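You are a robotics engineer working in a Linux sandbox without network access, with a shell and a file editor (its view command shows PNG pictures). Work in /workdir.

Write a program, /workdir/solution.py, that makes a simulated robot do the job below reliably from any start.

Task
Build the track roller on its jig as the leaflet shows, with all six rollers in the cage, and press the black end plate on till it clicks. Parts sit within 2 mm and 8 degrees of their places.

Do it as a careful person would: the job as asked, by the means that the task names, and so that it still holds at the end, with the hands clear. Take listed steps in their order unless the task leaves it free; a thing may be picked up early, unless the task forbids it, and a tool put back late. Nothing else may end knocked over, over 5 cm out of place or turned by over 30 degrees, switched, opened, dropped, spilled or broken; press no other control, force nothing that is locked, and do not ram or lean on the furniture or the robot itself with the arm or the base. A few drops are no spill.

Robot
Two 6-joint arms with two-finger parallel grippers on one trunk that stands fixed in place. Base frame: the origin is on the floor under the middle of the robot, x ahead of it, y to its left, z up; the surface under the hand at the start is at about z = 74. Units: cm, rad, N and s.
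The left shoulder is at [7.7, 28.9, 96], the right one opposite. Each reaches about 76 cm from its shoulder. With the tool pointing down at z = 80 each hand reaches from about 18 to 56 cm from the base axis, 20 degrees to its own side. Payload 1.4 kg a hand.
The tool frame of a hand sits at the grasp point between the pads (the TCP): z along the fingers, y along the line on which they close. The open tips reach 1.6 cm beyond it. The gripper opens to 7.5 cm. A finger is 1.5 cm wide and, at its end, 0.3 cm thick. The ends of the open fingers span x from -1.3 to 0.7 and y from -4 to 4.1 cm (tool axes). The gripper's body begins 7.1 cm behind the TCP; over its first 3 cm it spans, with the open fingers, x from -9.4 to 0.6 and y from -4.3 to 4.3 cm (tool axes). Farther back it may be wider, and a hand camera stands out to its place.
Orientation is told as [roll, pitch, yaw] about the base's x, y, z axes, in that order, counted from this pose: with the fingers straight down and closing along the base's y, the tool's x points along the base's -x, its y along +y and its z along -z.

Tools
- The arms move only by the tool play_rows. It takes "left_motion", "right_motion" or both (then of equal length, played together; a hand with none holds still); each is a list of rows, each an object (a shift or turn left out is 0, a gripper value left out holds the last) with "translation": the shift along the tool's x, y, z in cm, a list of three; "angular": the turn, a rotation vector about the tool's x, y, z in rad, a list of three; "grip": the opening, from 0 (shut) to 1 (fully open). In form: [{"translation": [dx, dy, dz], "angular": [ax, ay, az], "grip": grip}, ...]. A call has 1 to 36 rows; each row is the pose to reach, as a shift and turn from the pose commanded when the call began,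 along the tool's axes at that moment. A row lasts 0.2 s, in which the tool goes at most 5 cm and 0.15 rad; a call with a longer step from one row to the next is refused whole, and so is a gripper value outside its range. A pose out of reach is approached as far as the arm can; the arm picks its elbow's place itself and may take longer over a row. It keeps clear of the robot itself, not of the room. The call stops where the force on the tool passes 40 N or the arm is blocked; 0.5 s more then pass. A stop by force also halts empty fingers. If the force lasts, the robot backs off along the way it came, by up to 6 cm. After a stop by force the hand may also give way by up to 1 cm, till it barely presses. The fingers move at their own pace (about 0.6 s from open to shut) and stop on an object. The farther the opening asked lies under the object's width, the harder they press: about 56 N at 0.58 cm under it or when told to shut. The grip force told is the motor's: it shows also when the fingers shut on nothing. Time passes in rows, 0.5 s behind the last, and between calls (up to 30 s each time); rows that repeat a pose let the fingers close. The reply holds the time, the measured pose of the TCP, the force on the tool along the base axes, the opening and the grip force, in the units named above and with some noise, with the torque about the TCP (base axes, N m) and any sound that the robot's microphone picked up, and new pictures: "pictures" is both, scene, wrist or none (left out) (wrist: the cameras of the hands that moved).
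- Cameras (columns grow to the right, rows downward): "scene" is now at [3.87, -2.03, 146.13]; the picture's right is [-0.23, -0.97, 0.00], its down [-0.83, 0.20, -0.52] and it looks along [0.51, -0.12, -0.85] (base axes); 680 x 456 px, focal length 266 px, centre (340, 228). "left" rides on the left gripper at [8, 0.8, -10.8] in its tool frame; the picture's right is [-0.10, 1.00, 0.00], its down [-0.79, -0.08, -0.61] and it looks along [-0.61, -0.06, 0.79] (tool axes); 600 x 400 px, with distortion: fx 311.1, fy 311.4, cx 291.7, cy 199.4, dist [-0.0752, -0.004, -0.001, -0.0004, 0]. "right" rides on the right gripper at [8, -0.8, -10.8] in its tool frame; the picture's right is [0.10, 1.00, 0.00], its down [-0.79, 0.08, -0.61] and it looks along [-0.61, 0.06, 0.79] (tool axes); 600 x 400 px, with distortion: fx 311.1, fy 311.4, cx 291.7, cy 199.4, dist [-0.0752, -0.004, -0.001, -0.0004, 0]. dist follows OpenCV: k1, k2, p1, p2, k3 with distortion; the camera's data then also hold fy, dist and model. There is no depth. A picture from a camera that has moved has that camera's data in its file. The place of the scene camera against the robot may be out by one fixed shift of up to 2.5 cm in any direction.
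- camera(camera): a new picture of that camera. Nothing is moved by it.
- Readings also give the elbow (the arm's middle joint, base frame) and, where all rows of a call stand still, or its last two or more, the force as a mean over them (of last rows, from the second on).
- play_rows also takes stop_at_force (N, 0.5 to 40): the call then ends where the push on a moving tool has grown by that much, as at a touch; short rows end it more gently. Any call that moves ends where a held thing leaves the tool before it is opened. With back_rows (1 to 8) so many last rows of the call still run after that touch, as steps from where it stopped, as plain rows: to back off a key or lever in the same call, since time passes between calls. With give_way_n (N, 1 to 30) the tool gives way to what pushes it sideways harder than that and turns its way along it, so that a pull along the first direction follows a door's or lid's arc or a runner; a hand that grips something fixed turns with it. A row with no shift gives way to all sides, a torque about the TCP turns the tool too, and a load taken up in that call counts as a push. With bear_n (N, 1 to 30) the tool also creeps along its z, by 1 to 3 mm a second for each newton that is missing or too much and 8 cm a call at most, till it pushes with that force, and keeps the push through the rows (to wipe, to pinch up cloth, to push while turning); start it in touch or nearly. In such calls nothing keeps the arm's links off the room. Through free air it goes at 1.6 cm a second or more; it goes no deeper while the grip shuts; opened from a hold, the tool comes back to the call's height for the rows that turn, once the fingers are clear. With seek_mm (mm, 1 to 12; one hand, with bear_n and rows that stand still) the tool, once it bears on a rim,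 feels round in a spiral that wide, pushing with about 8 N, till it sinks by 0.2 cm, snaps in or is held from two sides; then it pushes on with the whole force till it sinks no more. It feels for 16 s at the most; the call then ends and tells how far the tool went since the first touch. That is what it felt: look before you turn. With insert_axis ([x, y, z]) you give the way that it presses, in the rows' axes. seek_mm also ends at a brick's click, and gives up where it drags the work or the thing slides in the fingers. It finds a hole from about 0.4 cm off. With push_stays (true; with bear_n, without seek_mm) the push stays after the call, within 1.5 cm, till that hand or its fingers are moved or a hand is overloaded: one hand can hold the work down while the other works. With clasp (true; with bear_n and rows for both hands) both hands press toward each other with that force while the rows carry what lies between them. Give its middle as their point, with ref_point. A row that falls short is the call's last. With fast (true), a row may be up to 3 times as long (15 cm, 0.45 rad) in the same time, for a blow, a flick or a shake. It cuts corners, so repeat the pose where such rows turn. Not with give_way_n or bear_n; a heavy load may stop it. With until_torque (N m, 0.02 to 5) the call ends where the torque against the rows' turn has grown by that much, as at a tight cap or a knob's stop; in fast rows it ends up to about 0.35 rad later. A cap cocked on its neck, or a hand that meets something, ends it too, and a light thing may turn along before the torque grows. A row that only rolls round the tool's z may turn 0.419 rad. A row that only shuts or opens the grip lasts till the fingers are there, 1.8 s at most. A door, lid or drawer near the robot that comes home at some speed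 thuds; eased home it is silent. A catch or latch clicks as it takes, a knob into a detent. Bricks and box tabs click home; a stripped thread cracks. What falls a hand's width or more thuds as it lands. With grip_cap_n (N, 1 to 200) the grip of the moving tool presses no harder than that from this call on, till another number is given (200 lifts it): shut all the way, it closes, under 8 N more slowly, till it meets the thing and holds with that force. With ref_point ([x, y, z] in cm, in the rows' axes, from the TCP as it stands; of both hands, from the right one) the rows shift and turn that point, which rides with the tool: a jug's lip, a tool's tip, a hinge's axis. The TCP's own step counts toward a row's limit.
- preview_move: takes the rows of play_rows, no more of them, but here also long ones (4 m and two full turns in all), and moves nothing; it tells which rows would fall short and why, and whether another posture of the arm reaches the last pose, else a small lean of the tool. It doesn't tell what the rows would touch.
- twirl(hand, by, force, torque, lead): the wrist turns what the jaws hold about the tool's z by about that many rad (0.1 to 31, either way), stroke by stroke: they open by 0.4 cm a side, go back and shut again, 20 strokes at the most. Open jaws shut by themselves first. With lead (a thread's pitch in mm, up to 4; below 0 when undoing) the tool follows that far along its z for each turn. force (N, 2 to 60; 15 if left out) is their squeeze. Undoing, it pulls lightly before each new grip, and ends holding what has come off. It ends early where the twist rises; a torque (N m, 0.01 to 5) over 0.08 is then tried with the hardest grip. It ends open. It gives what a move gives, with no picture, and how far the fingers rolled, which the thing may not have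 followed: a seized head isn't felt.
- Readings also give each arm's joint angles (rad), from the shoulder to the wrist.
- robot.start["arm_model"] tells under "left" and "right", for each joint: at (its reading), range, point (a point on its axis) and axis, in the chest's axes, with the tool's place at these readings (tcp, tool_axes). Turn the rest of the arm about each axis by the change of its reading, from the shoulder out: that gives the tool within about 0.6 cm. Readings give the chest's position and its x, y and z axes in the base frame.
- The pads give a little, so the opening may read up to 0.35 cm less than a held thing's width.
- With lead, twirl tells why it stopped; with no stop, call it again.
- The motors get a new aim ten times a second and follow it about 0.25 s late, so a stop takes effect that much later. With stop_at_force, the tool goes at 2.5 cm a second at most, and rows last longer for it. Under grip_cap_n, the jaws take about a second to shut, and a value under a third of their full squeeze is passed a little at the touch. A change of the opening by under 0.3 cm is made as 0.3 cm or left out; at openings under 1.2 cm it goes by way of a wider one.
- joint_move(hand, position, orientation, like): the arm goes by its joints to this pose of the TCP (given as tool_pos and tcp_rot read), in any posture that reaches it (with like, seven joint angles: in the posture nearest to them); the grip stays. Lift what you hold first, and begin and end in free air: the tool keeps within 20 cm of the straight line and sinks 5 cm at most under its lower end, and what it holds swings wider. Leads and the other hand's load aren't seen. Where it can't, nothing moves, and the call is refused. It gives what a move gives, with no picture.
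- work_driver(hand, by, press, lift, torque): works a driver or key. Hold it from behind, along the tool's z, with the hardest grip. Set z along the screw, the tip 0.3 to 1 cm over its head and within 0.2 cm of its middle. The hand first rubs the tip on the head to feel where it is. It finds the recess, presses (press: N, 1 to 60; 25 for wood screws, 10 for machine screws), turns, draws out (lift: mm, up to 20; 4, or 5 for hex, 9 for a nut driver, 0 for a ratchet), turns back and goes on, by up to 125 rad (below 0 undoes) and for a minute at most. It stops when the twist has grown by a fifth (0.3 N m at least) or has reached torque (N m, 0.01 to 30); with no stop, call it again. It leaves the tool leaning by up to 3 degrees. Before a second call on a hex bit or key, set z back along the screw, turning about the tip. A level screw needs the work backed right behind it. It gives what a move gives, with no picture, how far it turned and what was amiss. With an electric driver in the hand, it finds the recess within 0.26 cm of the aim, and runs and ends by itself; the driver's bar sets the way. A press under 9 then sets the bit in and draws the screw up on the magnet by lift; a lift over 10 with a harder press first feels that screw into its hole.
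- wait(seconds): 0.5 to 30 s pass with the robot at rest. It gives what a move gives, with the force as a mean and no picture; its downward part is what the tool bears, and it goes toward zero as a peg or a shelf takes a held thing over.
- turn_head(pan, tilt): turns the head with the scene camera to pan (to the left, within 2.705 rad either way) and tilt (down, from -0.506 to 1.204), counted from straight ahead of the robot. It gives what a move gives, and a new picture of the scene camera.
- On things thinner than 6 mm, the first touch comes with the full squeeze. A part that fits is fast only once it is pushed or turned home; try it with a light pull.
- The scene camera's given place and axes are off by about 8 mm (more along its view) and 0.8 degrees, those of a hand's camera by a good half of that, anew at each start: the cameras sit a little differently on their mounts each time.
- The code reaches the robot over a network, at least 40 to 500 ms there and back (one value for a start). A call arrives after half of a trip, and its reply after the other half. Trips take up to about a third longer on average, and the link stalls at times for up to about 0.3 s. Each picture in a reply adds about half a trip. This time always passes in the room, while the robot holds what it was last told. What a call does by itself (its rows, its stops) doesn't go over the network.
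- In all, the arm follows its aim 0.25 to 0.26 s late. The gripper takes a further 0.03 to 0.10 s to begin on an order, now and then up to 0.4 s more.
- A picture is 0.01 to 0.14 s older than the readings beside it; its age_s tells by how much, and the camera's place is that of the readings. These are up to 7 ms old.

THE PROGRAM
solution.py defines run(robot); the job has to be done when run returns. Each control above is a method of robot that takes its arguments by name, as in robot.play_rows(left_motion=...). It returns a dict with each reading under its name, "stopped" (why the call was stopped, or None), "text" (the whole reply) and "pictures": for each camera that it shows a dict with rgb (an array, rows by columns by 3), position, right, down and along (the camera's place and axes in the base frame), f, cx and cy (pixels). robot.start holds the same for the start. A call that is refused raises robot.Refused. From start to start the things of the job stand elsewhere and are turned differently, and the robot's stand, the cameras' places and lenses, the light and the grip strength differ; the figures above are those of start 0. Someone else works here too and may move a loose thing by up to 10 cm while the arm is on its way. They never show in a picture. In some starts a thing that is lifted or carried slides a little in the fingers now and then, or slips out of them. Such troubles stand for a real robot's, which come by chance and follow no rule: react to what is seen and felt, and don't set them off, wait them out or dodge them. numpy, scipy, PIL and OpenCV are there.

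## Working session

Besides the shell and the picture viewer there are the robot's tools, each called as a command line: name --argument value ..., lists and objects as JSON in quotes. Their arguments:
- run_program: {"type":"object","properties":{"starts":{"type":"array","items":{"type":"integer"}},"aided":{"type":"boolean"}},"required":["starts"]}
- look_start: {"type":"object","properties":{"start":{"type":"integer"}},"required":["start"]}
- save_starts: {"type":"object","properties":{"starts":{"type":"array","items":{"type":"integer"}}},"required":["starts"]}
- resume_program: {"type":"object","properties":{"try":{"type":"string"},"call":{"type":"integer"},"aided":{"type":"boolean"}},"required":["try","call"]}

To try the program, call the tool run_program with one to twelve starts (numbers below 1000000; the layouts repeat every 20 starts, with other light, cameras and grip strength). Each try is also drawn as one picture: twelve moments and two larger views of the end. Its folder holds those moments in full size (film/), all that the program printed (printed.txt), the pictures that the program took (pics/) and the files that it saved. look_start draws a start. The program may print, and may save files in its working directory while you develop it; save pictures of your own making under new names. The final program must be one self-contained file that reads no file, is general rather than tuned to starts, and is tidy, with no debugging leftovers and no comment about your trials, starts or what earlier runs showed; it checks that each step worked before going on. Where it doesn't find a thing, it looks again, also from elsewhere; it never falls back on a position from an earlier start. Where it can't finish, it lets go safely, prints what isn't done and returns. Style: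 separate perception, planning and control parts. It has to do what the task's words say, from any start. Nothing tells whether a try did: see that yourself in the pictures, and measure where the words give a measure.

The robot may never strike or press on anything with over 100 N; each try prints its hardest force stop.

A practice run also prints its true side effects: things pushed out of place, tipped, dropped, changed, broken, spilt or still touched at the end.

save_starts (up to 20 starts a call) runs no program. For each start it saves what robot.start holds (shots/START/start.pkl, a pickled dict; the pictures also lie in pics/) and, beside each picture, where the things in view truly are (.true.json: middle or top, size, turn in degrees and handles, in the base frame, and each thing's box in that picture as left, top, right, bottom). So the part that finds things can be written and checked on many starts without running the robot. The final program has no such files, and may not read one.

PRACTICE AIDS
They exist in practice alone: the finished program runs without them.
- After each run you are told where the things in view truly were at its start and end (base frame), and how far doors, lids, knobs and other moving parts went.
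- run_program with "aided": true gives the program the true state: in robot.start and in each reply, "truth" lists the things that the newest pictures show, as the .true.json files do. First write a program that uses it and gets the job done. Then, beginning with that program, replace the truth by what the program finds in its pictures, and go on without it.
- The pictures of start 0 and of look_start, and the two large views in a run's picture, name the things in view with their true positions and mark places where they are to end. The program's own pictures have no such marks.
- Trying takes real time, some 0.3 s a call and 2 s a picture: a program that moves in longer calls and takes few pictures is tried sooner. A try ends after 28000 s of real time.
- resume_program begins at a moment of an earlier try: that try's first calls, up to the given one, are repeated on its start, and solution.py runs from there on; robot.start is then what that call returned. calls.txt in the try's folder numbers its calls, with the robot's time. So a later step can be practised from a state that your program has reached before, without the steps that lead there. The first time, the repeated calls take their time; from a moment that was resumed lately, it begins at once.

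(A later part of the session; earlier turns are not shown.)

```bash
cd /workdir && cat src/h_job.py
```

```text
class Mover:
    """Gets the hands about. One works at a time, while the other is parked."""

    def __init__(self, hands, bench):
        self.hands, self.bench, self.hand = hands, bench, None
        self.planner = Planner(bench, {side: hand.model for side, hand in hands.items()})

    @property
    def side(self):
        return self.hand and self.hand.side

    def use(self, side):
        if side != self.side:
            self.park()
            self.hand = self.hands[side]
        return self.hand

    def park(self):
        if self.hand:
            self.go(self.hand.rest)
            self.hand = None

    def go(self, angles):
        hand = self.hand
        hand.follow(self.planner.route(hand.side, hand.arm.goal, angles, hand.arm.width, hand.load))

    def approach(self, tool, opening=None):
        """Travels to a pose and comes down into it, with the fingers set to opening if given."""
        self.go(self.hand.above(self.hand.angles(tool)))
        if opening:
            self.hand.open(opening)
        self.hand.enter(tool)

    def look(self):
        """A view from where the hand is. If it shows the jig, the arm's model learns from it."""
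        hand = self.hand
        picture = hand.picture()
        fit = sight_jig(hand.view(picture), self.bench, bodies([hand.carried] if hand.load else []))
        if fit and fit.seen > 0.45 and fit.support > 0.7:
            hand.model.learn(picture[1], self.bench.jig, fit)
        return hand.view(picture)

    def look_at(self, point, without=None, avoid=()):
        """A steep, close view of a point, not from the places in avoid; None if out of reach."""
        side, tool = self.planner.viewpoint(point, self.side, without, avoid)
        if side is None:
            return None
        self.use(side)
        self.approach(tool, FULL_OPENING)
        return self.look()

# ======================================================================================
# Control: looking for things
# ======================================================================================


class Stuck(Exception):
    """The job can't go on."""


class Head:
    """The head camera. Its first sight of the jig sets the room's frame."""

    AIMS = ((0.0, 1.1), (0.3, 1.0), (-0.3, 1.0), (0.0, 0.9))

    def __init__(self, robot):
        self.robot, self.error = robot, np.eye(4)

    def view(self, pan, tilt):
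        picture = self.robot.turn_head(pan=pan, tilt=tilt)["pictures"]["scene"]
        return View(picture, self.error @ stated_pose(picture))

    def first_look(self):
        """The bench, as the first view that has the jig in it shows it."""
        for aim in self.AIMS:
            view = self.view(*aim)
            seen = find_jig(view)
            if seen is not None:
                seen = seen @ turn(2, np.pi * (seen[0, 0] < 0))
                jig = upright(np.r_[place_of(seen)[:2], TABLE], heading_of(seen))
                self.error = jig @ invert(seen)
                view.pose = self.error @ view.pose
                return Bench(view, jig)
        raise Stuck("the jig is not to be seen")


class Scout:
    """Finds the parts on the bench, and checks those on the jig."""

    def __init__(self, head, mover):
        self.head, self.mover, self.bench = head, mover, mover.bench
        self.rng = np.random.default_rng(0)

    def tour(self, side, count):
        """Pictures of the jig from all round."""
        hand, pictures = self.mover.use(side), []
        hand.open(FULL_OPENING)
        for tool in self.mover.planner.tour(side, count, self.rng):
            self.mover.approach(tool)
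            pictures.append(hand.picture())
        return pictures

    def calibrate(self, side):
        """Learns where a hand truly is from a tour round the jig. Gives the tour's views."""
        hand, jig, pictures = self.mover.hands[side], self.bench.jig, []
        for _ in range(3):
            pictures += self.tour(side, 10)
            mount = find_fingers([picture for picture, _, _ in pictures], hand.model.bare_mount)
            if mount is not None:
                break
        else:
            raise Stuck(f"the {side} camera doesn't show its fingers")
        hand.model.bare_mount = mount
        for picture in pictures:
            fit = sight_jig_roughly(hand.view(picture), jig, anywhere=not hand.model.sights)
            if fit:
                hand.model.learn(picture[1], jig, fit)
        dbg('calibrated', side, len(hand.model.sights), np.std([step_between(jig, hand.model.camera(q) @ s) for q, s, w in hand.model.sights], 0) * [10, 10, 10, 57, 57, 57]) #dbg
        if len(hand.model.sights) < 5:
            raise Stuck(f"the {side} camera doesn't show the jig")
        return [hand.view(picture) for picture in pictures]

    def examine(self, thing):
        """Looks at a suspected part from close by. Gives the part, or None if it isn't there."""
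        bench = self.bench
        view = self.mover.look_at(thing.foot + thing.kind.height * Z, thing, bench.vain_looks(thing))
        found = view and recognise(view, bench, thing, 2.0)
        bench.forget(thing)
        if found:
            bench.confirm(found)
        elif view:
            bench.refuted.append((thing, view.eye))
        if view:
            bench.review(view, thing.foot)
        return found

    def survey_from_head(self, aims):
        self.mover.park()
        for aim in aims:
            self.bench.survey(TopView([self.head.view(*aim)], (44, 0), 48))

    def searches(self):
        """Searches ever more thoroughly. Yields how good a suspect is then worth a look."""
        yield 0.5
        self.survey_from_head(Head.AIMS[:1])
        yield 0.35
        for point in self.mover.planner.sweep():
            view = self.mover.look_at(point)
            if view:
                self.bench.survey(TopView([view], point, 18))
                yield 0.4
        for side, hand in self.mover.hands.items():
            self.bench.survey_jig([hand.view(picture) for picture in self.tour(side, 8)])
            yield 0.35
        self.survey_from_head(Head.AIMS[1:3])
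        yield from (0.25, 0.15, 0.08)

    def find(self, kind):
        """A loose part of the kind, seen from close by."""
        found = self.trace()
        if found and (found.askew or found.part is kind):
            return found
        for least in self.searches():
            for _ in range(4):
                things = self.bench.likeliest(kind)
                found = things and self.bench.credit(things[0]) > least and self.examine(things[0])
                if found:
                    return found
        found = self.rummage(kind, self.bench.axis)
        if found:
            return found
        raise Stuck(f"no {kind.name} is to be found")

    def trace(self):
        """Looks for the lost part where it left the fingers. Gives it, or None."""
        bench = self.bench
        lost, bench.lost = bench.lost, None
        if lost is None:
            return None
        if apart(lost.middle, bench.axis) < 6:
            return self.rummage(lost.part, bench.axis)
        return (self.examine(Thing(lost.part, upright(bench.ground(lost.middle))))
                or self.rummage(lost.part, lost.middle))

    def rummage(self, kind, point):
        """A part that lies in whatever way near the point, or None."""
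        bench = self.bench
        for guess in self.search_round(kind, point, 7 if kind is ROLLER else 11, 0.02)[:3]:
            found, ground = None, bench.ground(guess.middle)
            flat = guess.middle[2] - ground[2] < kind.height / 2 + 0.3
            if flat and (kind is ROLLER or lean_of(guess.pose) < 0.3):
                found = self.examine(Thing(kind, upright(ground)))
            if found is None and (guess.askew or not flat):
                found = next(iter(self.search_round(kind, guess.middle, 1.2, 0.1)), None)
            if found and bench.failures_at(found.foot) < 3:
                return found
        return None

    def search_round(self, kind, point, reach, least):
        views = list(self.views_round(point, 4))
        dbg(search=dict(kind=kind.name, point=point, reach=reach, poses=[v.pose for v in views], jig=self.bench.jig, built=[(t.kind.name, t.pose) for t in self.bench.built])) #dbg
        return Rummage(views, self.bench, kind).search(point, reach, least) if views else []

    def views_round(self, point, count, tied=False):
        """Steep views of a point from different sides, tied to the jig where they show it.
        tied: leave out the others."""
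        bench, eyes = self.bench, []
        for _ in range(count):
            view = self.mover.look_at(np.r_[point[:2], TABLE + 5], avoid=eyes)
            if view is None:
                return
            eyes.append(view.eye)
            jig = sight_jig(view, bench)
            if jig:
                view.pose = bench.jig @ invert(jig.pose) @ view.pose
            if jig or not tied:
                yield view

    def inspect(self, kind, seats):
        """The part that is on the jig at or over one of the seats, or None. That a roller
        stands proud has to show in two views."""
        amiss = []
        for view in self.views_round(self.bench.axis, 3, tied=True):
            found = sight_work(view, self.bench, kind, seats)
            if found and is_seated(found, seats):
                return found
            amiss += [found] if found else []
        twice = [thing for thing in amiss if sum(apart(thing.foot, other.foot) < 0.4 for other in amiss) > 1]
        return next(iter(twice if kind is ROLLER else amiss), None)

    def recount(self):
        """Looks at all rollers again, and strikes out those not seen to be seated."""
        doubtful = [thing for thing in self.bench.built if thing.kind is ROLLER]
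        for view in self.views_round(self.bench.axis, 3, tied=True):
            for roller in list(doubtful):
                found = sight_work(view, self.bench, ROLLER, [roller.pose])
                if found and is_seated(found, [roller.pose]):
                    doubtful.remove(roller)
            if not doubtful:
                break
        self.bench.built = [thing for thing in self.bench.built if thing not in doubtful]
        self.bench.lost = next(iter(doubtful), None)

# ======================================================================================
# Control: handling parts
# ======================================================================================


class Handler:
    """Takes parts, puts them down, fits them on the jig and presses them home."""

    def __init__(self, mover):
        self.mover, self.bench = mover, mover.bench

    @property
    def hand(self):
        return self.mover.hand

    def aim_at(self, thing, tilt):
        """Brings the open fingers over a part, by sight. Gives the pose for gripping it, and
        the fingers' offset from there."""
        hand, kind = self.hand, thing.kind
        grasp = grasp_pose(kind, thing.foot, heading_of(thing.pose), tilt)
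        above = (kind.height - kind.grip_height + 0.9) * way_up(grasp)
        self.mover.approach(shift(above) @ grasp, kind.opening)
        for attempt in range(4):
            view = hand.view() if attempt else self.mover.look()
            pose = relocate(view, self.bench, thing)
            if pose is None:
                raise Mishap(f"the {kind.name} is no longer there")
            thing.pose = pose if attempt else triangulate(view, pose, thing.pose)
            grasp = grasp_pose(kind, thing.foot, heading_of(thing.pose), tilt)
            dbg('  off', 10 * (place_of(hand.tool) - place_of(grasp) - above)) #dbg
            if apart(place_of(hand.tool), place_of(grasp) + above) < 0.1 + 0.03 * attempt:
                break
            hand.settle(shift(above) @ grasp, 0.07)
        return grasp, above

    def take(self, thing, move):
        """Grips a part, notes how it sits in the fingers, and lifts it."""
        hand, kind, (yaw, tilt) = self.mover.use(move.side), thing.kind, move.take
        dbg('TAKE', kind.name, thing.foot, move.side, round(move.cost, 1), np.degrees(move.take), np.degrees(move.put)) #dbg
        thing.pose = upright(thing.foot, yaw)
        grasp, above = self.aim_at(thing, tilt)
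        hand.stroke(grasp, slant=above * (1, 1, 0))
        hand.move_fingers(0)
        dbg('  shut', hand.arm.width, 10 * (place_of(hand.tool) - place_of(grasp))) #dbg
        if not -0.45 < hand.arm.width - kind.grip_width < 0.25:
            hand.open(kind.opening)
            self.bench.failures.append(thing.foot)
            raise Mishap(f"the fingers missed the {kind.name}")
        hand.load = Thing(kind, invert(hand.tool) @ thing.pose)
        hand.load.pose[1, 3] = 0
        if kind is not FALLEN_ROLLER:
            self.note_load(hand.view(), False)
        self.bench.forget(thing)
        self.bench.lost = None
        hand.rise(kind.height + 0.5)

    def note_load(self, view, loose):
        """Notes how the view shows the held part to sit in the fingers."""
        hand = self.hand
        fit = sight_load(view, hand.load.kind, hand.carried.pose, loose)
        if shows_part(fit, hand.load.kind):
            hand.load.pose = invert(hand.tool) @ fit.pose

    def set_down(self, move):
        """Puts the held part on the table, standing it up if the move is meant to."""
        hand, (yaw, tilt) = self.hand, move.put
        kind, spot = hand.load.kind, place_of(move.goal)
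        if tilt == move.take[1]:
            tool = upright(spot, yaw) @ invert(hand.load.pose)
        else:
            kind, tool = ROLLER, righted_pose(move.take[1], spot, yaw, tilt)
        self.mover.approach(shift(1.0 * Z) @ tool)
        hand.stroke(shift(-0.15 * Z) @ tool, 0.2)
        dbg('  down', spot, 10 * (place_of(hand.tool) - place_of(tool))) #dbg
        hand.view() #dbg
        hand.open(kind.opening)
        self.bench.confirm(Thing(kind, upright(spot, yaw), sure=True))
        hand.rise(kind.height + 1.0)

    def rescue(self, thing):
        """Lifts a part from where it lies askew, and puts it on the table."""
        kind = thing.kind
        self.bench.lost = thing
        self.bench.failures.append(thing.foot)
        side, grasp = self.mover.planner.rescue(thing)
        if side is None:
            raise Mishap(f"the fallen {kind.name} is out of reach")
        hand, above = self.mover.use(side), shift((kind.radius + 1.0) * Z)
        self.mover.approach(above @ grasp, rescue_opening(kind))
        self.mover.look()
        hand.settle(above @ grasp, 0.07)
        hand.stroke(grasp)
        hand.view() #dbg
        hand.move_fingers(0)
        dbg('RESCUE', kind.name, side, 'shut', hand.arm.width, 10 * (place_of(hand.tool) - place_of(grasp))) #dbg
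        hand.view() #dbg
        if hand.arm.width < 2 * kind.radius - 0.6:
            hand.open(rescue_opening(kind))
            raise Mishap(f"the fingers missed the fallen {kind.name}")
        hand.load = Thing(kind, invert(hand.tool) @ thing.pose)
        hand.rise(kind.radius + 2.5)
        self.unload()

    def unload(self):
        """Puts the held part on a free spot, where it may still have to tip onto its foot."""
        hand, kind = self.hand, self.hand.load.kind
        tool = self.mover.planner.unloading(hand.side, hand.load)
        if tool is None:
            raise Stuck(f"there is no room for the {kind.name}")
        self.mover.approach(shift(1.0 * Z) @ tool)
        hand.stroke(shift(-0.1 * Z) @ tool, 0.2)
        self.bench.lost = hand.carried
        dbg('  unload', np.degrees(lean_of(hand.carried.pose)), hand.carried.middle) #dbg
        hand.view() #dbg
        hand.open(rescue_opening(kind))
        hand.rise(2 * kind.radius + 1.0)

    def align(self, goal, loose):
        """Brings the held part just above the work, by sight. Gives the tool's pose with
        the part at the goal."""
        hand, bench, kind = self.hand, self.bench, self.hand.load.kind
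        above = (TABLE + kind.entry + 0.55 - goal[2, 3]) * Z
        self.mover.approach(shift(above + (0.9 if kind is ROLLER else 0.3) * Z) @ goal @ invert(hand.load.pose))
        for attempt in range(6):
            view = hand.view() if attempt or not loose else self.mover.look()
            self.note_load(view, loose and not attempt)
            jig = sight_jig(view, bench, bodies([hand.carried]))
            frame = jig.pose if jig else bench.jig
            wanted = frame @ invert(bench.jig) @ goal
            if kind is ROLLER:
                tyre = sight_tyre(view, frame, bodies([hand.carried, bench.built[0]]))
                wanted = shift((0.4 if jig else 1.0) * tyre) @ wanted
            tool = wanted @ invert(hand.load.pose)
            off = place_of(invert(wanted) @ hand.carried.pose)
            dbg('  off', 10 * off) #dbg
            if attempt and np.hypot(*off[:2]) < 0.04 + 0.015 * attempt:
                break
            hand.settle(shift(frame[:3, :3] @ above) @ tool)
        return tool

    def lower(self, tool):
        """Lowers the held part into the work, a little at a time. Tells whether it went in."""
        hand, kind = self.hand, self.hand.load.kind
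        depth = kind.entry - kind.seat - kind.fall
        for height in np.r_[np.arange(depth - 0.7, 0.3, -1.1), 0]:
            hand.stroke(shift(height * Z) @ tool)
            short = place_of(hand.tool) - place_of(tool) - height * Z
            dbg('  in', height, 10 * short, hand.arm.reply[hand.side + '_contact_force']) #dbg
            if short[2] > (0.5 if height or kind is ROLLER else 0.65) or np.hypot(*short[:2]) > 0.45:
                return False
        return True

    def feel_height(self):
        """Tells by sight how far a roller that was held up is above the rim. If it rests on
        the rim, that shows how far along the line of sight it sits in the fingers."""
        hand = self.hand
        view = hand.view()
        self.note_load(view, False)
        jig = sight_jig(view, self.bench, bodies([hand.carried]))
        if jig is None:
            return 0.0
        pose = hand.carried.pose
        foot = place_of(invert(jig.pose) @ pose)
        gap = foot[2] - (ROLLER.entry - 0.04)
        dbg('  felt', 10 * gap, foot) #dbg
        if -0.2 < gap < 0.6:
            sight = carry(pose, ROLLER.height * Z) - view.eye
            hand.load.pose = invert(hand.tool) @ shift(-gap * sight / sight[2]) @ pose
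        return gap if np.hypot(*foot[:2]) < TYRE.radius else 0.0

    def let_go(self):
        """Opens the fingers. Tells whether the part is down: a roller that hasn't dropped into
        its pocket is caught again."""
        hand, part = self.hand, self.hand.carried
        self.bench.lost = part
        hand.open(release_opening(part.kind))
        if part.kind is ROLLER:
            hand.rise(0.35)
            hand.move_fingers(0)
            dbg('  caught', hand.arm.width, 10 * (place_of(hand.tool)[2] - TABLE)) #dbg
            if hand.arm.width > ROLLER.grip_width - 0.4:
                hand.load = Thing(ROLLER, invert(hand.tool) @ part.pose)
        return hand.load is None

    def insert(self, move):
        """Fits the held part on the jig and lets go of it."""
        hand, kind, loose = self.hand, self.hand.load.kind, True
        for offset in ((0, 0), (0, 0), (0.1, 0), (-0.1, 0), (0, 0.12), (0, -0.12)):
            goal = upright(place_of(move.goal), move.put[0]) @ shift([*offset, 0])
            loose = self.lower(self.align(goal, loose)) or kind is ROLLER and self.feel_height() < -0.7
            if loose and self.let_go():
                hand.rise(3.0)
                return
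            hand.rise(TABLE + kind.entry + 1.5 - (hand.aim @ hand.load.pose)[2, 3])
        raise Mishap(f"the {kind.name} doesn't go in")

    def press(self, force):
        """Presses the end plate down with the fingertips."""
        side, tool = self.mover.planner.pressing(self.mover.side)
        if side is None:
            raise Stuck("the end plate can't be reached from above")
        hand, above = self.mover.use(side), shift(1.3 * Z)
        self.mover.approach(above @ tool, PRESS_OPENING)
        self.mover.look()
        hand.settle(above @ tool, 0.1)
        hand.stroke(tool)
        dbg('  touch', 10 * (place_of(hand.tool) - place_of(tool)), hand.arm.reply[hand.side + '_contact_force']) #dbg
        hand.arm.press(force, 2.0)

    def free_hand(self):
        """After a mishap: lifts the hand clear, and puts down what it still holds."""
        hand = self.hand
        if hand is None:
            return
        if hand.load and not hand.holds:
            self.bench.lost, hand.load = hand.carried, None
        hand.rise(2.5)
        if hand.load:
            self.unload()

# ======================================================================================
# The job
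# ======================================================================================


class Job:
    """The leaflet's steps, each checked, and tried again if it went wrong."""

    def __init__(self, robot):
        hands = {side: Hand(robot, side) for side in ("right", "left")}
        for hand in hands.values():
            hand.follow(hand.arm.rows_between(hand.arm.goal, hand.rest, 2.5))
        head = Head(robot)
        self.bench = head.first_look()
        self.mover = Mover(hands, self.bench)
        self.planner = self.mover.planner
        self.scout, self.handler = Scout(head, self.mover), Handler(self.mover)
        self.clicks_before = 0

    def persist(self, step, *arguments):
        """Repeats a step until it tells that it is done."""
        trouble = None
        for _ in range(12):
            try:
                if trouble:
                    self.handler.free_hand()
                trouble = None
                if step(*arguments):
                    return
            except Mishap as mishap:
                trouble = mishap
                if self.mover.hand:
                    self.planner.failures[self.mover.side].append(self.mover.hand.errand)
                dbg('MISHAP', mishap) #dbg
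        raise Stuck(trouble or "a step keeps on failing")

    def calibrate(self):
        views = [view for side in self.mover.hands for view in self.scout.calibrate(side)[::2]]
        self.bench.survey_jig(views)
        return True

    def put_aside(self, thing, hemmed_in=()):
        """Moves a part to where it is easier to take, and stands it up if it has fallen. If
        it can't be taken, sees to its nearest neighbour instead."""
        if thing.askew:
            self.handler.rescue(thing)
            return
        move = self.planner.righting(thing) if thing.kind is FALLEN_ROLLER else Move(np.inf)
        if move.cost > Planner.TOO_COSTLY:
            move = self.planner.relay(thing, self.mover.side)
        if move.side:
            self.handler.take(thing, move)
            self.handler.set_down(move)
            return
        hemmed_in += (thing,)
        neighbours = [other for other in self.bench.obstacles() if other not in hemmed_in
                      and apart(other.foot, thing.foot) < thing.kind.radius + other.kind.radius + 5]
        if not neighbours:
            self.bench.failures.append(hemmed_in[0].foot)
            raise Mishap(f"the {hemmed_in[0].kind.name} is out of reach")
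        found = self.scout.examine(min(neighbours, key=lambda other: apart(other.foot, thing.foot)))
        if found:
            self.put_aside(found, hemmed_in)

    def clear_jig(self):
        """Moves away a roller that is in the way of the work. Done when there is none."""
        found = self.scout.trace()
        if found and found.askew:
            self.put_aside(found)
            return False
        for thing in self.bench.loose:
            near = apart(thing.foot, self.bench.axis) < 7.5
            if near and thing.part is ROLLER and self.bench.credit(thing) > 0.45:
                found = self.scout.examine(thing)
                if found:
                    self.put_aside(found)
                return False
        return True

    def mount(self, kind):
        """Brings a part a step nearer to its seat. Done when it is seen to sit there."""
        bench, thing = self.bench, None
        if bench.lost and apart(bench.lost.middle, bench.axis) < 6:
            seats = bench.seats(kind)
            thing = self.scout.inspect(kind, seats)
            if thing and is_seated(thing, seats):
                bench.build_in(thing)
                return True
            if thing:
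                bench.confirm(thing)
        thing = thing or self.scout.find(kind)
        move = self.planner.mounting(thing, self.mover.side)
        if move.cost > Planner.TOO_COSTLY:
            self.put_aside(thing)
        else:
            self.handler.take(thing, move)
            self.handler.insert(move)
        return False

    def fill_cage(self):
        """Done when a last look shows a roller in every pocket."""
        while self.bench.missing(ROLLER):
            self.persist(self.mount, ROLLER)
        self.scout.recount()
        return not self.bench.missing(ROLLER)

    def press_home(self):
        """Done when the end plate has clicked and is seen in its seat."""
        for _ in range(3):
            self.handler.press(PRESS_FORCE)
            if self.clicks() > self.clicks_before:
                seats = self.bench.seats(END_PLATE)
                plate = self.scout.inspect(END_PLATE, seats)
                if plate and is_seated(plate, seats):
                    return True
                raise Stuck("the end plate isn't in its seat")
        raise Stuck("the end plate doesn't click")

    def clicks(self):
        return sum(hand.arm.clicks for hand in self.mover.hands.values())

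    def build(self):
        self.persist(self.calibrate)
        self.persist(self.clear_jig)
        for kind in (RACE, CAGE, TYRE):
            self.persist(self.mount, kind)
        self.persist(self.fill_cage)
        self.clicks_before = self.clicks()
        self.persist(self.mount, END_PLATE)
        self.persist(self.press_home)

    def withdraw(self):
        """Puts down what is held and takes the hands away from the work."""
        self.handler.free_hand()
        self.mover.park()
        return True

    def undone(self):
        missing = [f"{self.bench.missing(kind)} x {kind.name}" for kind in PARTS if self.bench.missing(kind)]
        return f"not fitted: {', '.join(missing)}" if missing else "the end plate is not pressed home"


def run(robot):
    try:
        job = Job(robot)
    except (Stuck, Mishap) as trouble:
        print(f"Nothing is done: {trouble}.")
        return
    try:
        job.build()
        print("The track roller is built.")
    except Stuck as trouble:
        print(f"Not done: {trouble}; {job.undone()}.")
    try:
        job.persist(job.withdraw)
    except Stuck as trouble:
        print(f"The hands are not clear: {trouble}.")
```

```bash
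cd /workdir && cat src/a_geometry.py src/b_view.py
```

```text
"""Builds the track roller on its jig: race, cage, tyre, six rollers, end plate.

Lengths are in cm and angles in rad. Poses are 4 x 4 matrices. The room's frame is
the base frame, tied to the jig, so that both arms and all cameras agree on it.
"""
from dataclasses import dataclass
from functools import cached_property

import cv2
import numpy as np
from scipy import ndimage
from scipy.optimize import least_squares
from scipy.spatial.transform import Rotation

# ======================================================================================
# Geometry
# ======================================================================================

X, Y, Z = np.eye(3)
TABLE = 74.0
FINGERS_DOWN = np.diag([-1.0, 1.0, -1.0, 1.0])


def shift(offset):
    """The pose(s) that shift by offset."""
    offset = np.asarray(offset, float)
    pose = np.zeros(offset.shape[:-1] + (4, 4)) + np.eye(4)
    pose[..., :3, 3] = offset
    return pose


def turn(axis, angle):
    """The pose(s) that turn about coordinate axis 0, 1 or 2."""
    angle = np.asarray(angle, float)
    pose = np.zeros(angle.shape + (4, 4)) + np.eye(4)
    i, j = (axis + 1) % 3, (axis + 2) % 3
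    pose[..., i, i] = pose[..., j, j] = np.cos(angle)
    pose[..., j, i] = np.sin(angle)
    pose[..., i, j] = -np.sin(angle)
    return pose


def nudge(step):
    """The pose made of a shift, step[:3], and a rotation vector, step[3:]."""
    pose = shift(step[:3])
    pose[:3, :3] = cv2.Rodrigues(np.array(step[3:], float))[0]
    return pose


def step_between(start, end):
    """The step for which start @ nudge(step) is end."""
    change = invert(start) @ end
    return np.r_[change[:3, 3], Rotation.from_matrix(change[:3, :3]).as_rotvec()]


def invert(pose):
    return np.linalg.inv(pose)


def carry(pose, points):
    """Points, given in the frame of pose, in the frame that pose is given in."""
    return np.asarray(points, float) @ pose[:3, :3].T + pose[:3, 3]


def carried(poses, points):
    """For each of many poses, the points that ride with it."""
    return np.einsum("nij,pj->npi", poses[:, :3, :3], points) + place_of(poses)[:, None]


def place_of(pose):
    return pose[..., :3, 3]


def heading_of(pose):
    return float(np.arctan2(pose[1, 0], pose[0, 0]))


def lean_of(pose):
    """The angle between the z axis of pose and the vertical."""
    return float(np.arccos(np.clip(pose[2, 2], -1, 1)))


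def upright(point, yaw=0.0):
    return shift(point) @ turn(2, yaw)


def hand_pose(point, yaw, tilt):
    """The tool at point, fingers down, then tilted away from its camera and turned."""
    return shift(point) @ turn(2, yaw) @ turn(1, -np.asarray(tilt)) @ FINGERS_DOWN


def spoke(angle):
    """Level unit vector(s) at the given angle(s)."""
    angle = np.asarray(angle, float)
    return np.stack([np.cos(angle), np.sin(angle), np.zeros_like(angle)], -1)


def unit(vectors):
    return vectors / (np.linalg.norm(vectors, axis=-1, keepdims=True) + 1e-12)


def wrap(angle, period=2 * np.pi):
    return (angle + period / 2) % period - period / 2


def apart(a, b):
    """The level distance between points."""
    return np.linalg.norm(np.asarray(a)[..., :2] - np.asarray(b)[..., :2], axis=-1)


def beyond_box(points, half):
    """How far points lie outside a level rectangle about the origin; below zero inside."""
    over = np.abs(np.asarray(points)[..., :2]) - half
    return np.linalg.norm(np.maximum(over, 0), axis=-1) + np.minimum(over.max(-1), 0)


class Kinematics:
    """One arm's chain. Its six angles count from the arm standing straight up."""

    AXES = (2, 1, 1, 1, 0, 2)
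    REPORTED = [0, 1, 3, 4, 5, 6]
    LEAST_BEND = 0.47

    def __init__(self, start, side):
        model = start["arm_model"][side]
        chest = np.array(start["chest position"], float)
        points = np.array(model["point"])[self.REPORTED] + chest
        axes = unit(np.array(model["axis"])[self.REPORTED])
        tool = shift(chest + model["tcp"])
        tool[:3, :3] = Rotation.from_matrix(np.array(model["tool_axes"]).T).as_matrix()
        wrist = points[4] + axes[4] * ((points[5] - points[4]) @ axes[4])
        self.base = np.r_[points[0, :2], points[1, 2]]
        self.shoulder = float(apart(points[1], points[0]))
        self.upper = np.linalg.norm(points[2] - points[1])
        self.fore = np.linalg.norm(points[3] - points[2])
        self.link = np.linalg.norm(wrist - points[3])
        self.wrist = carry(invert(tool), wrist)
        angles = self.angles(tool)
        frames = self.frames(angles)
        sense = np.array([np.sign(frames[j][:3, a] @ axes[j]) for j, a in enumerate(self.AXES)])
        room = (np.array(model["range"]) - np.array(model["at"])[:, None])[self.REPORTED]
        self.limits = np.sort(angles[:, None] + sense[:, None] * room, axis=1)
        self.limits[2, 0] = max(self.limits[2, 0], self.LEAST_BEND)

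    def frames(self, angles):
        """The poses of the six joints and of the tool."""
        angles = np.asarray(angles, float)
        offsets = (self.base, self.shoulder * X, self.upper * Z, self.fore * Z,
                   self.link * Z, 0 * Z)
        pose, frames = np.eye(4), []
        for joint, (offset, axis) in enumerate(zip(offsets, self.AXES)):
            pose = pose @ shift(offset) @ turn(axis, angles[..., joint])
            frames.append(pose)
        return frames + [pose @ shift(-self.wrist)]

    def tool(self, angles):
        return self.frames(angles)[-1]

    def angles(self, tool):
        """The joint angles for the tool's pose(s); out of reach, the elbow is straight."""
        wrist = place_of(tool) + tool[..., :3, :3] @ self.wrist - self.base
        swing = np.arctan2(wrist[..., 1], wrist[..., 0])
        local = turn(2, -swing) @ tool
        pitch = np.arctan2(local[..., 0, 2], local[..., 2, 2]) % (2 * np.pi)
        out = np.hypot(wrist[..., 0], wrist[..., 1]) - self.shoulder - self.link * np.sin(pitch)
        up = wrist[..., 2] - self.link * np.cos(pitch)
        cosine = (out**2 + up**2 - self.upper**2 - self.fore**2) / (2 * self.upper * self.fore)
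        bend = np.arccos(np.clip(cosine, -1, 1))
        lift = np.arctan2(out, up) - np.arctan2(self.fore * np.sin(bend),
                                                self.upper + self.fore * np.cos(bend))
        sway = -np.arcsin(np.clip(local[..., 1, 2], -1, 1))
        roll = np.arctan2(local[..., 1, 0], local[..., 1, 1])
        return np.stack([swing, lift, bend, pitch - lift - bend, sway, roll], -1)

    def slack(self, angles):
        """How far the angles keep from the nearest joint limit; below zero beyond it."""
        return np.minimum(angles - self.limits[:, 0], self.limits[:, 1] - angles).min(-1)

    def weight_torques(self, angles):
        """Roughly what gravity asks of each joint, in N m."""
        frames = self.frames(angles)
        at = [place_of(frame) for frame in frames]
        hand = place_of(frames[6] @ shift([-3.5, 0, -9]))
        masses = ((1, 1.4, (at[1] + at[2]) / 2), (2, 0.9, 0.4 * at[2] + 0.6 * at[3]),
                  (3, 0.4, at[4]), (4, 0.4, at[5]), (5, 0.7, hand))
        torques = np.zeros(np.shape(angles))
        for joint, axis in enumerate(self.AXES):
            for last, mass, centre in masses:
                if last >= joint:
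                    moment = np.cross(centre - at[joint], -0.0981 * mass * Z)
                    torques[..., joint] += (moment * frames[joint][..., :3, axis]).sum(-1)
        return torques

# ======================================================================================
# Perception: pictures
# ======================================================================================


def stated_pose(picture):
    """The camera's pose as the robot states it."""
    pose = shift(picture["position"])
    axes = np.c_[picture["right"], picture["down"], picture["along"]]
    pose[:3, :3] = Rotation.from_matrix(axes).as_matrix()
    return pose


def wood_among(red, blue):
    """Which pixels show wood: the warmest colour, but for tape and brass, that is common."""
    warmth = np.log((red + 1) / (blue + 1))
    lit = (red > 45) & (warmth < 1.0)
    if lit.sum() < 50:
        return red >= 0
    warmest = np.percentile(warmth[lit], 95)
    return lit & (np.abs(warmth - warmest + 0.07) < 0.13)


class View:
    """A picture and its camera, with the colours measured against the bench's wood.

    light: brightness, 1 on wood. cool: blue beyond the wood's share, 0 on wood in any
    shade, above 0 on steel, paper and the jig, below 0 on brass and tape. hue: the like,
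    but regardless of brightness. green: beyond the wood's share. The blockers tell what stands in the camera's way.
    """

    def __init__(self, picture, pose, blockers=()):
        self.pose, self.blockers = pose, list(blockers)
        self.focal = np.array([picture["f"], picture.get("fy", picture["f"])], float)
        self.centre = np.array([picture["cx"], picture["cy"]], float) - 0.5
        self.lens = np.array(picture.get("dist", np.zeros(5)), float)
        rgb = np.asarray(picture["rgb"], np.float32)
        self.size = np.array(rgb.shape[1::-1])
        red, green, blue = rgb[::3, ::3].reshape(-1, 3).T
        wood = wood_among(red, blue)
        share = float(np.median(blue[wood] / (red[wood] + 1)))
        level = float(np.median(red[wood])) + 1
        self.light = rgb.sum(-1) / (float(np.median((red + green + blue)[wood])) + 1)
        green = np.log((rgb[..., 1] + 12) / np.sqrt((rgb[..., 0] + 12) * (rgb[..., 2] + 12)))
        self.green = green - np.median(green[::3, ::3].ravel()[wood])
        self.cool = (rgb[..., 2] - share * rgb[..., 0]) / level
        self.hue = np.log((rgb[..., 2] + 12 * share) / (share * (rgb[..., 0] + 12)))

    @property
    def eye(self):
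        return self.pose[:3, 3]

    @cached_property
    def steel(self):
        grey = ramp(-np.abs(ndimage.uniform_filter(self.green, 3) + 0.06), -0.3, -0.2)
        return ramp(self.hue, 0.15, 0.35) * ramp(-self.hue, -1.0, -0.85) * grey

    @cached_property
    def mirror(self):
        """Steel, also where it mirrors something black."""
        return np.maximum(self.steel, ramp(-self.light, -0.32, -0.2))

    @cached_property
    def brass(self):
        return ramp(-self.hue, 0.1, 0.3)

    @cached_property
    def foreign(self):
        """Neither wood nor yellow tape."""
        return ramp(self.hue, 0.18, 0.35)

    @cached_property
    def shade(self):
        return -np.log(np.clip(self.light, 0.1, 1.3))

    @cached_property
    def unblocked(self):
        """1 at the pixels that no blocker close to the camera covers."""
        spots = np.stack(np.meshgrid(*(np.arange(2, size, 4) for size in self.size)), -1)
        rays = np.dstack([(spots - self.centre) / self.focal, np.ones(spots.shape[:2])])
        points = carry(self.pose, rays[..., None, :] * np.arange(5, 15, 0.25)[:, None])
        covered = np.zeros(spots.shape[:2], bool)
        for contains in self.blockers:
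            covered |= contains(points).any(-1)
        clear = ~ndimage.binary_dilation(covered, iterations=2)
        return cv2.resize(clear.astype(np.float32), tuple(self.size.tolist()))

    def pixels(self, points):
        local = (np.asarray(points, float) - self.eye) @ self.pose[:3, :3]
        x, y = (local[..., i] / np.maximum(local[..., 2], 1e-3) for i in (0, 1))
        k1, k2, p1, p2, k3 = self.lens
        r2 = np.minimum(x * x + y * y, 2.5)
        gain = 1 + r2 * (k1 + r2 * (k2 + r2 * k3))
        bent = (x * gain + 2 * p1 * x * y + p2 * (r2 + 2 * x * x),
                y * gain + 2 * p2 * x * y + p1 * (r2 + 2 * y * y))
        return np.stack(bent, -1) * self.focal + self.centre

    def shows(self, pixels, border=3):
        return np.all((pixels >= border) & (pixels <= self.size - 1 - border), axis=-1)

    @staticmethod
    def sample(channel, pixels, smooth=cv2.INTER_LINEAR):
        spots = np.clip(pixels, -1e3, 1e4).astype(np.float32).reshape(-1, 2)
        count = len(spots)
        spots = np.resize(spots, (count // 1024 + 1, 1024, 2))
        values = cv2.remap(channel, spots, None, smooth, borderMode=cv2.BORDER_REPLICATE)
        return values.ravel()[:count].reshape(pixels.shape[:-1])


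class Grid:
    """A square of cells on the bench."""

    def __init__(self, middle, reach, cell):
        self.cell = cell
        steps = np.arange(-round(reach / cell), round(reach / cell) + 1) * cell
        self.corner = np.asarray(middle, float)[:2] + steps[0]
        self.xy = np.stack(np.meshgrid(steps, steps, indexing="ij"), -1) + np.asarray(middle)[:2]

    def points(self, z):
        return np.dstack([self.xy, np.full(self.xy.shape[:2], z)])

    def lookup(self, values, points):
        index = np.rint((np.asarray(points)[..., :2] - self.corner) / self.cell).astype(int)
        index = np.clip(index, 0, len(values) - 1)
        return values[index[..., 0], index[..., 1]]

    def mean_over(self, values, shape, reach):
        """For each cell, the mean of values over shape(x, y), laid around that cell."""
        offsets = Grid((0, 0), reach, self.cell).xy
        kernel = shape(offsets[..., 0], offsets[..., 1]).astype(np.float32)
        return cv2.filter2D(values.astype(np.float32), -1, kernel / kernel.sum())


def ramp(values, low, high):
    """0 up to low, 1 from high on."""
    return np.clip((values - low) / (high - low), 0, 1)


# ======================================================================================
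# Perception: fitting outlines
# ======================================================================================

# An outline has a row for each point of an edge, in the thing's own frame: the point,
# the way along the edge, a way across it, the channel that shows it, and whether that
# channel rises (1) or falls (-1) across it, or may do either (0).
LIGHT, COOL, HUE = range(3)
FAINTEST = np.array([0.03, 0.015, 0.04])


def edge_rows(points, along, across, channel, sense):
    columns = np.broadcast_arrays(points, along, across)
    return np.c_[np.hstack(columns), np.tile([channel, sense], (len(columns[0]), 1))]


def line_edge(start, end, across, channel, sense, count):
    points = np.linspace(start, end, 2 * count + 1)[1::2]
    return edge_rows(points, unit(np.subtract(end, start)), np.array(across, float), channel, sense)


def ring_edge(eye, radius, z, side, channel, sense, count=48, middle=(0, 0, 0)):
    """A level circle: its "near" or "far" side as seen from eye, or "all" of it."""
    out = spoke((np.arange(count) + 0.5) * 2 * np.pi / count)
    points = middle + radius * out + z * Z
    near = ((eye - points) * out).sum(1) > 0
    rows = edge_rows(points, np.cross(Z, out), out, channel, sense)
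    return rows[{"near": near, "far": ~near, "all": near | True}[side]]


def wall_edges(eye, radius, low, high, channel, sense, count=6):
    """The two sides of an upright cylinder as seen from eye."""
    half = np.arccos(min(radius / max(np.hypot(*eye[:2]), 1e-6), 1))
    outs = spoke(np.arctan2(eye[1], eye[0]) + np.array([-half, half]))
    return np.vstack([line_edge(radius * out + low * Z, radius * out + high * Z, out,
                                channel, sense, count) for out in outs])


def tubes(pose, shape):
    """Tells of points whether they lie in tubes (inner and outer radius, foot, top)."""
    to_local = invert(pose)

    def contains(points):
        local = carry(to_local, points)
        radius, z = np.hypot(local[..., 0], local[..., 1]), local[..., 2]
        return np.any([(radius >= inner) & (radius < outer) & (z > foot) & (z < top)
                       for inner, outer, foot, top in shape], axis=0)
    return contains


def in_sight(view, points, blockers):
    """Which points the camera sees past the blockers (tests like that of tubes)."""
    clear = view.shows(view.pixels(points))
    steps = np.r_[np.arange(0.2, 3, 0.1), np.arange(3, 22, 0.3)]
    to_eye = view.eye - points
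    lengths = np.minimum(steps, np.linalg.norm(to_eye, axis=-1)[..., None] - 3)
    rays = points[..., None, :] + unit(to_eye)[..., None, :] * lengths[..., None]
    for contains in blockers:
        clear &= ~contains(rays).any(-1)
    return clear


@dataclass
class Fit:
    pose: np.ndarray
    support: float = 0.0
    seen: float = 0.0
    doubt: np.ndarray = None


class OutlineFitter:
    """Finds the pose at which a thing's outline lies on the edges of a view."""

    def __init__(self, view, outline, body=(), blockers=()):
        self.view, self.outline, self.body = view, outline, body
        self.blockers = view.blockers + list(blockers)
        self.channels = (view.light, view.cool, view.hue)

    def lay_out(self, pose):
        """The rows in sight, their pixels, the way across them there, and their share."""
        rows = self.outline(carry(invert(pose), self.view.eye))
        blockers = self.blockers + ([tubes(pose, self.body)] if self.body else [])
        clear = in_sight(self.view, carry(pose, rows[:, :3]), blockers)
        rows = rows[clear]
        pixels, along, across = (self.view.pixels(carry(pose, rows[:, :3] + 0.01 * way))
                                 for way in (0, rows[:, 3:6], rows[:, 6:9]))
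        normals = unit(along - pixels)[:, ::-1] * [1, -1]
        normals *= np.sign(((across - pixels) * normals).sum(1))[:, None]
        return rows, pixels, normals, clear.mean()

    def values(self, rows, pixels, smooth=cv2.INTER_LINEAR):
        """Each row's channel at its pixels, in units of the faintest edge."""
        values = np.zeros(pixels.shape[:-1], np.float32)
        for index, channel in enumerate(self.channels):
            mine = rows[:, 9] == index
            if mine.any():
                values[mine] = View.sample(channel, pixels[mine], smooth) / FAINTEST[index]
        return values

    def search(self, pose, reach, heights):
        """The best shift of pose: within reach along its x and y, by heights along its z."""
        rows, pixels, normals, _ = self.lay_out(pose)
        if len(rows) < 6:
            return pose
        cell = max(1.5 * np.linalg.norm(place_of(pose) - self.view.eye) / self.view.focal[0],
                   reach / 22)
        offsets = Grid((0, 0), reach, cell).points(0).reshape(-1, 3)
        offsets = offsets[np.linalg.norm(offsets, axis=1) <= reach]
        offsets = np.vstack([offsets + height * Z for height in heights])
        spots = self.view.pixels(carry(pose, rows[:, None, :3] + offsets))
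        across = 2.0 * normals[:, None]
        rise = self.values(rows, spots + across) - self.values(rows, spots - across)
        rise = np.where(rows[:, 10:] == 0, np.abs(rise) - 1.5, rise * rows[:, 10:])
        return pose @ shift(offsets[np.argmax(np.tanh(rise / 6).sum(0))])

    def find_edges(self, rows, pixels, normals, window):
        """How far across each row the edge lies, in pixels, and how clear it is (0 to 1)."""
        steps = np.arange(-2 * window - 5, 2 * window + 5.1) / 2
        spots = pixels[:, None] + normals[:, None] * steps[:, None]
        slope = 2 * ndimage.gaussian_filter1d(self.values(rows, spots, cv2.INTER_CUBIC), 1.4, order=1)
        slope = np.where(rows[:, 10:] == 0, np.abs(slope), slope * rows[:, 10:])
        before, here, after = slope[:, 3:-5], slope[:, 4:-4], slope[:, 5:-3]
        peaks = np.where((here >= before) & (here > after), np.maximum(here, 0), 0)
        best = np.argmax(peaks * np.exp(-0.5 * (steps[4:-4] / window) ** 2), axis=1)
        before, here, after, peak = (a[np.arange(len(rows)), best] for a in (before, here, after, peaks))
        offset = steps[4:-4][best] + 0.25 * (before - after) / np.minimum(before - 2 * here + after, -1e-6)
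        return np.where(peak > 0, offset, 0), ramp(peak, 0.4, 1.4)

    def refine(self, pose, guess, spread, windows):
        """Pulls pose onto the edges; spread says how far each freedom may leave guess."""
        firmness = np.diag(1 / np.square(spread))
        for window in windows:
            rows, pixels, normals, seen = self.lay_out(pose)
            if len(rows) < 6:
                return Fit(guess)
            offsets, clarity = self.find_edges(rows, pixels, normals, window)
            points = rows[:, :3]
            pull = np.stack([((self.view.pixels(carry(pose, points + 1e-3 * way)) - pixels)
                              * normals).sum(1) / 1e-3 for way in (X, Y, Z)], 1)
            pull = np.c_[pull, np.cross(points, pull)]
            step = np.zeros(6)
            for scale in (1.0, 0.5, 0.3, 0.25):
                weights = clarity / (1 + ((offsets - pull @ step) / (scale * window)) ** 2) ** 2
                weights = weights / (0.35 * window) ** 2
                doubt = np.linalg.inv(pull.T @ (pull * weights[:, None]) + firmness)
                step = doubt @ (pull.T @ (weights * offsets) - firmness @ step_between(guess, pose))
            pose = pose @ nudge(step)
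        support = np.mean(clarity * (np.abs(offsets - pull @ step) < 0.9))
        return Fit(pose, float(support), float(seen), doubt)

    def fit(self, guess, spread, reach=0.0, heights=(0.0,), windows=(4, 3, 2, 2)):
        start = self.search(guess, reach, heights) if reach else guess
        return self.refine(start, guess, spread, windows)
```

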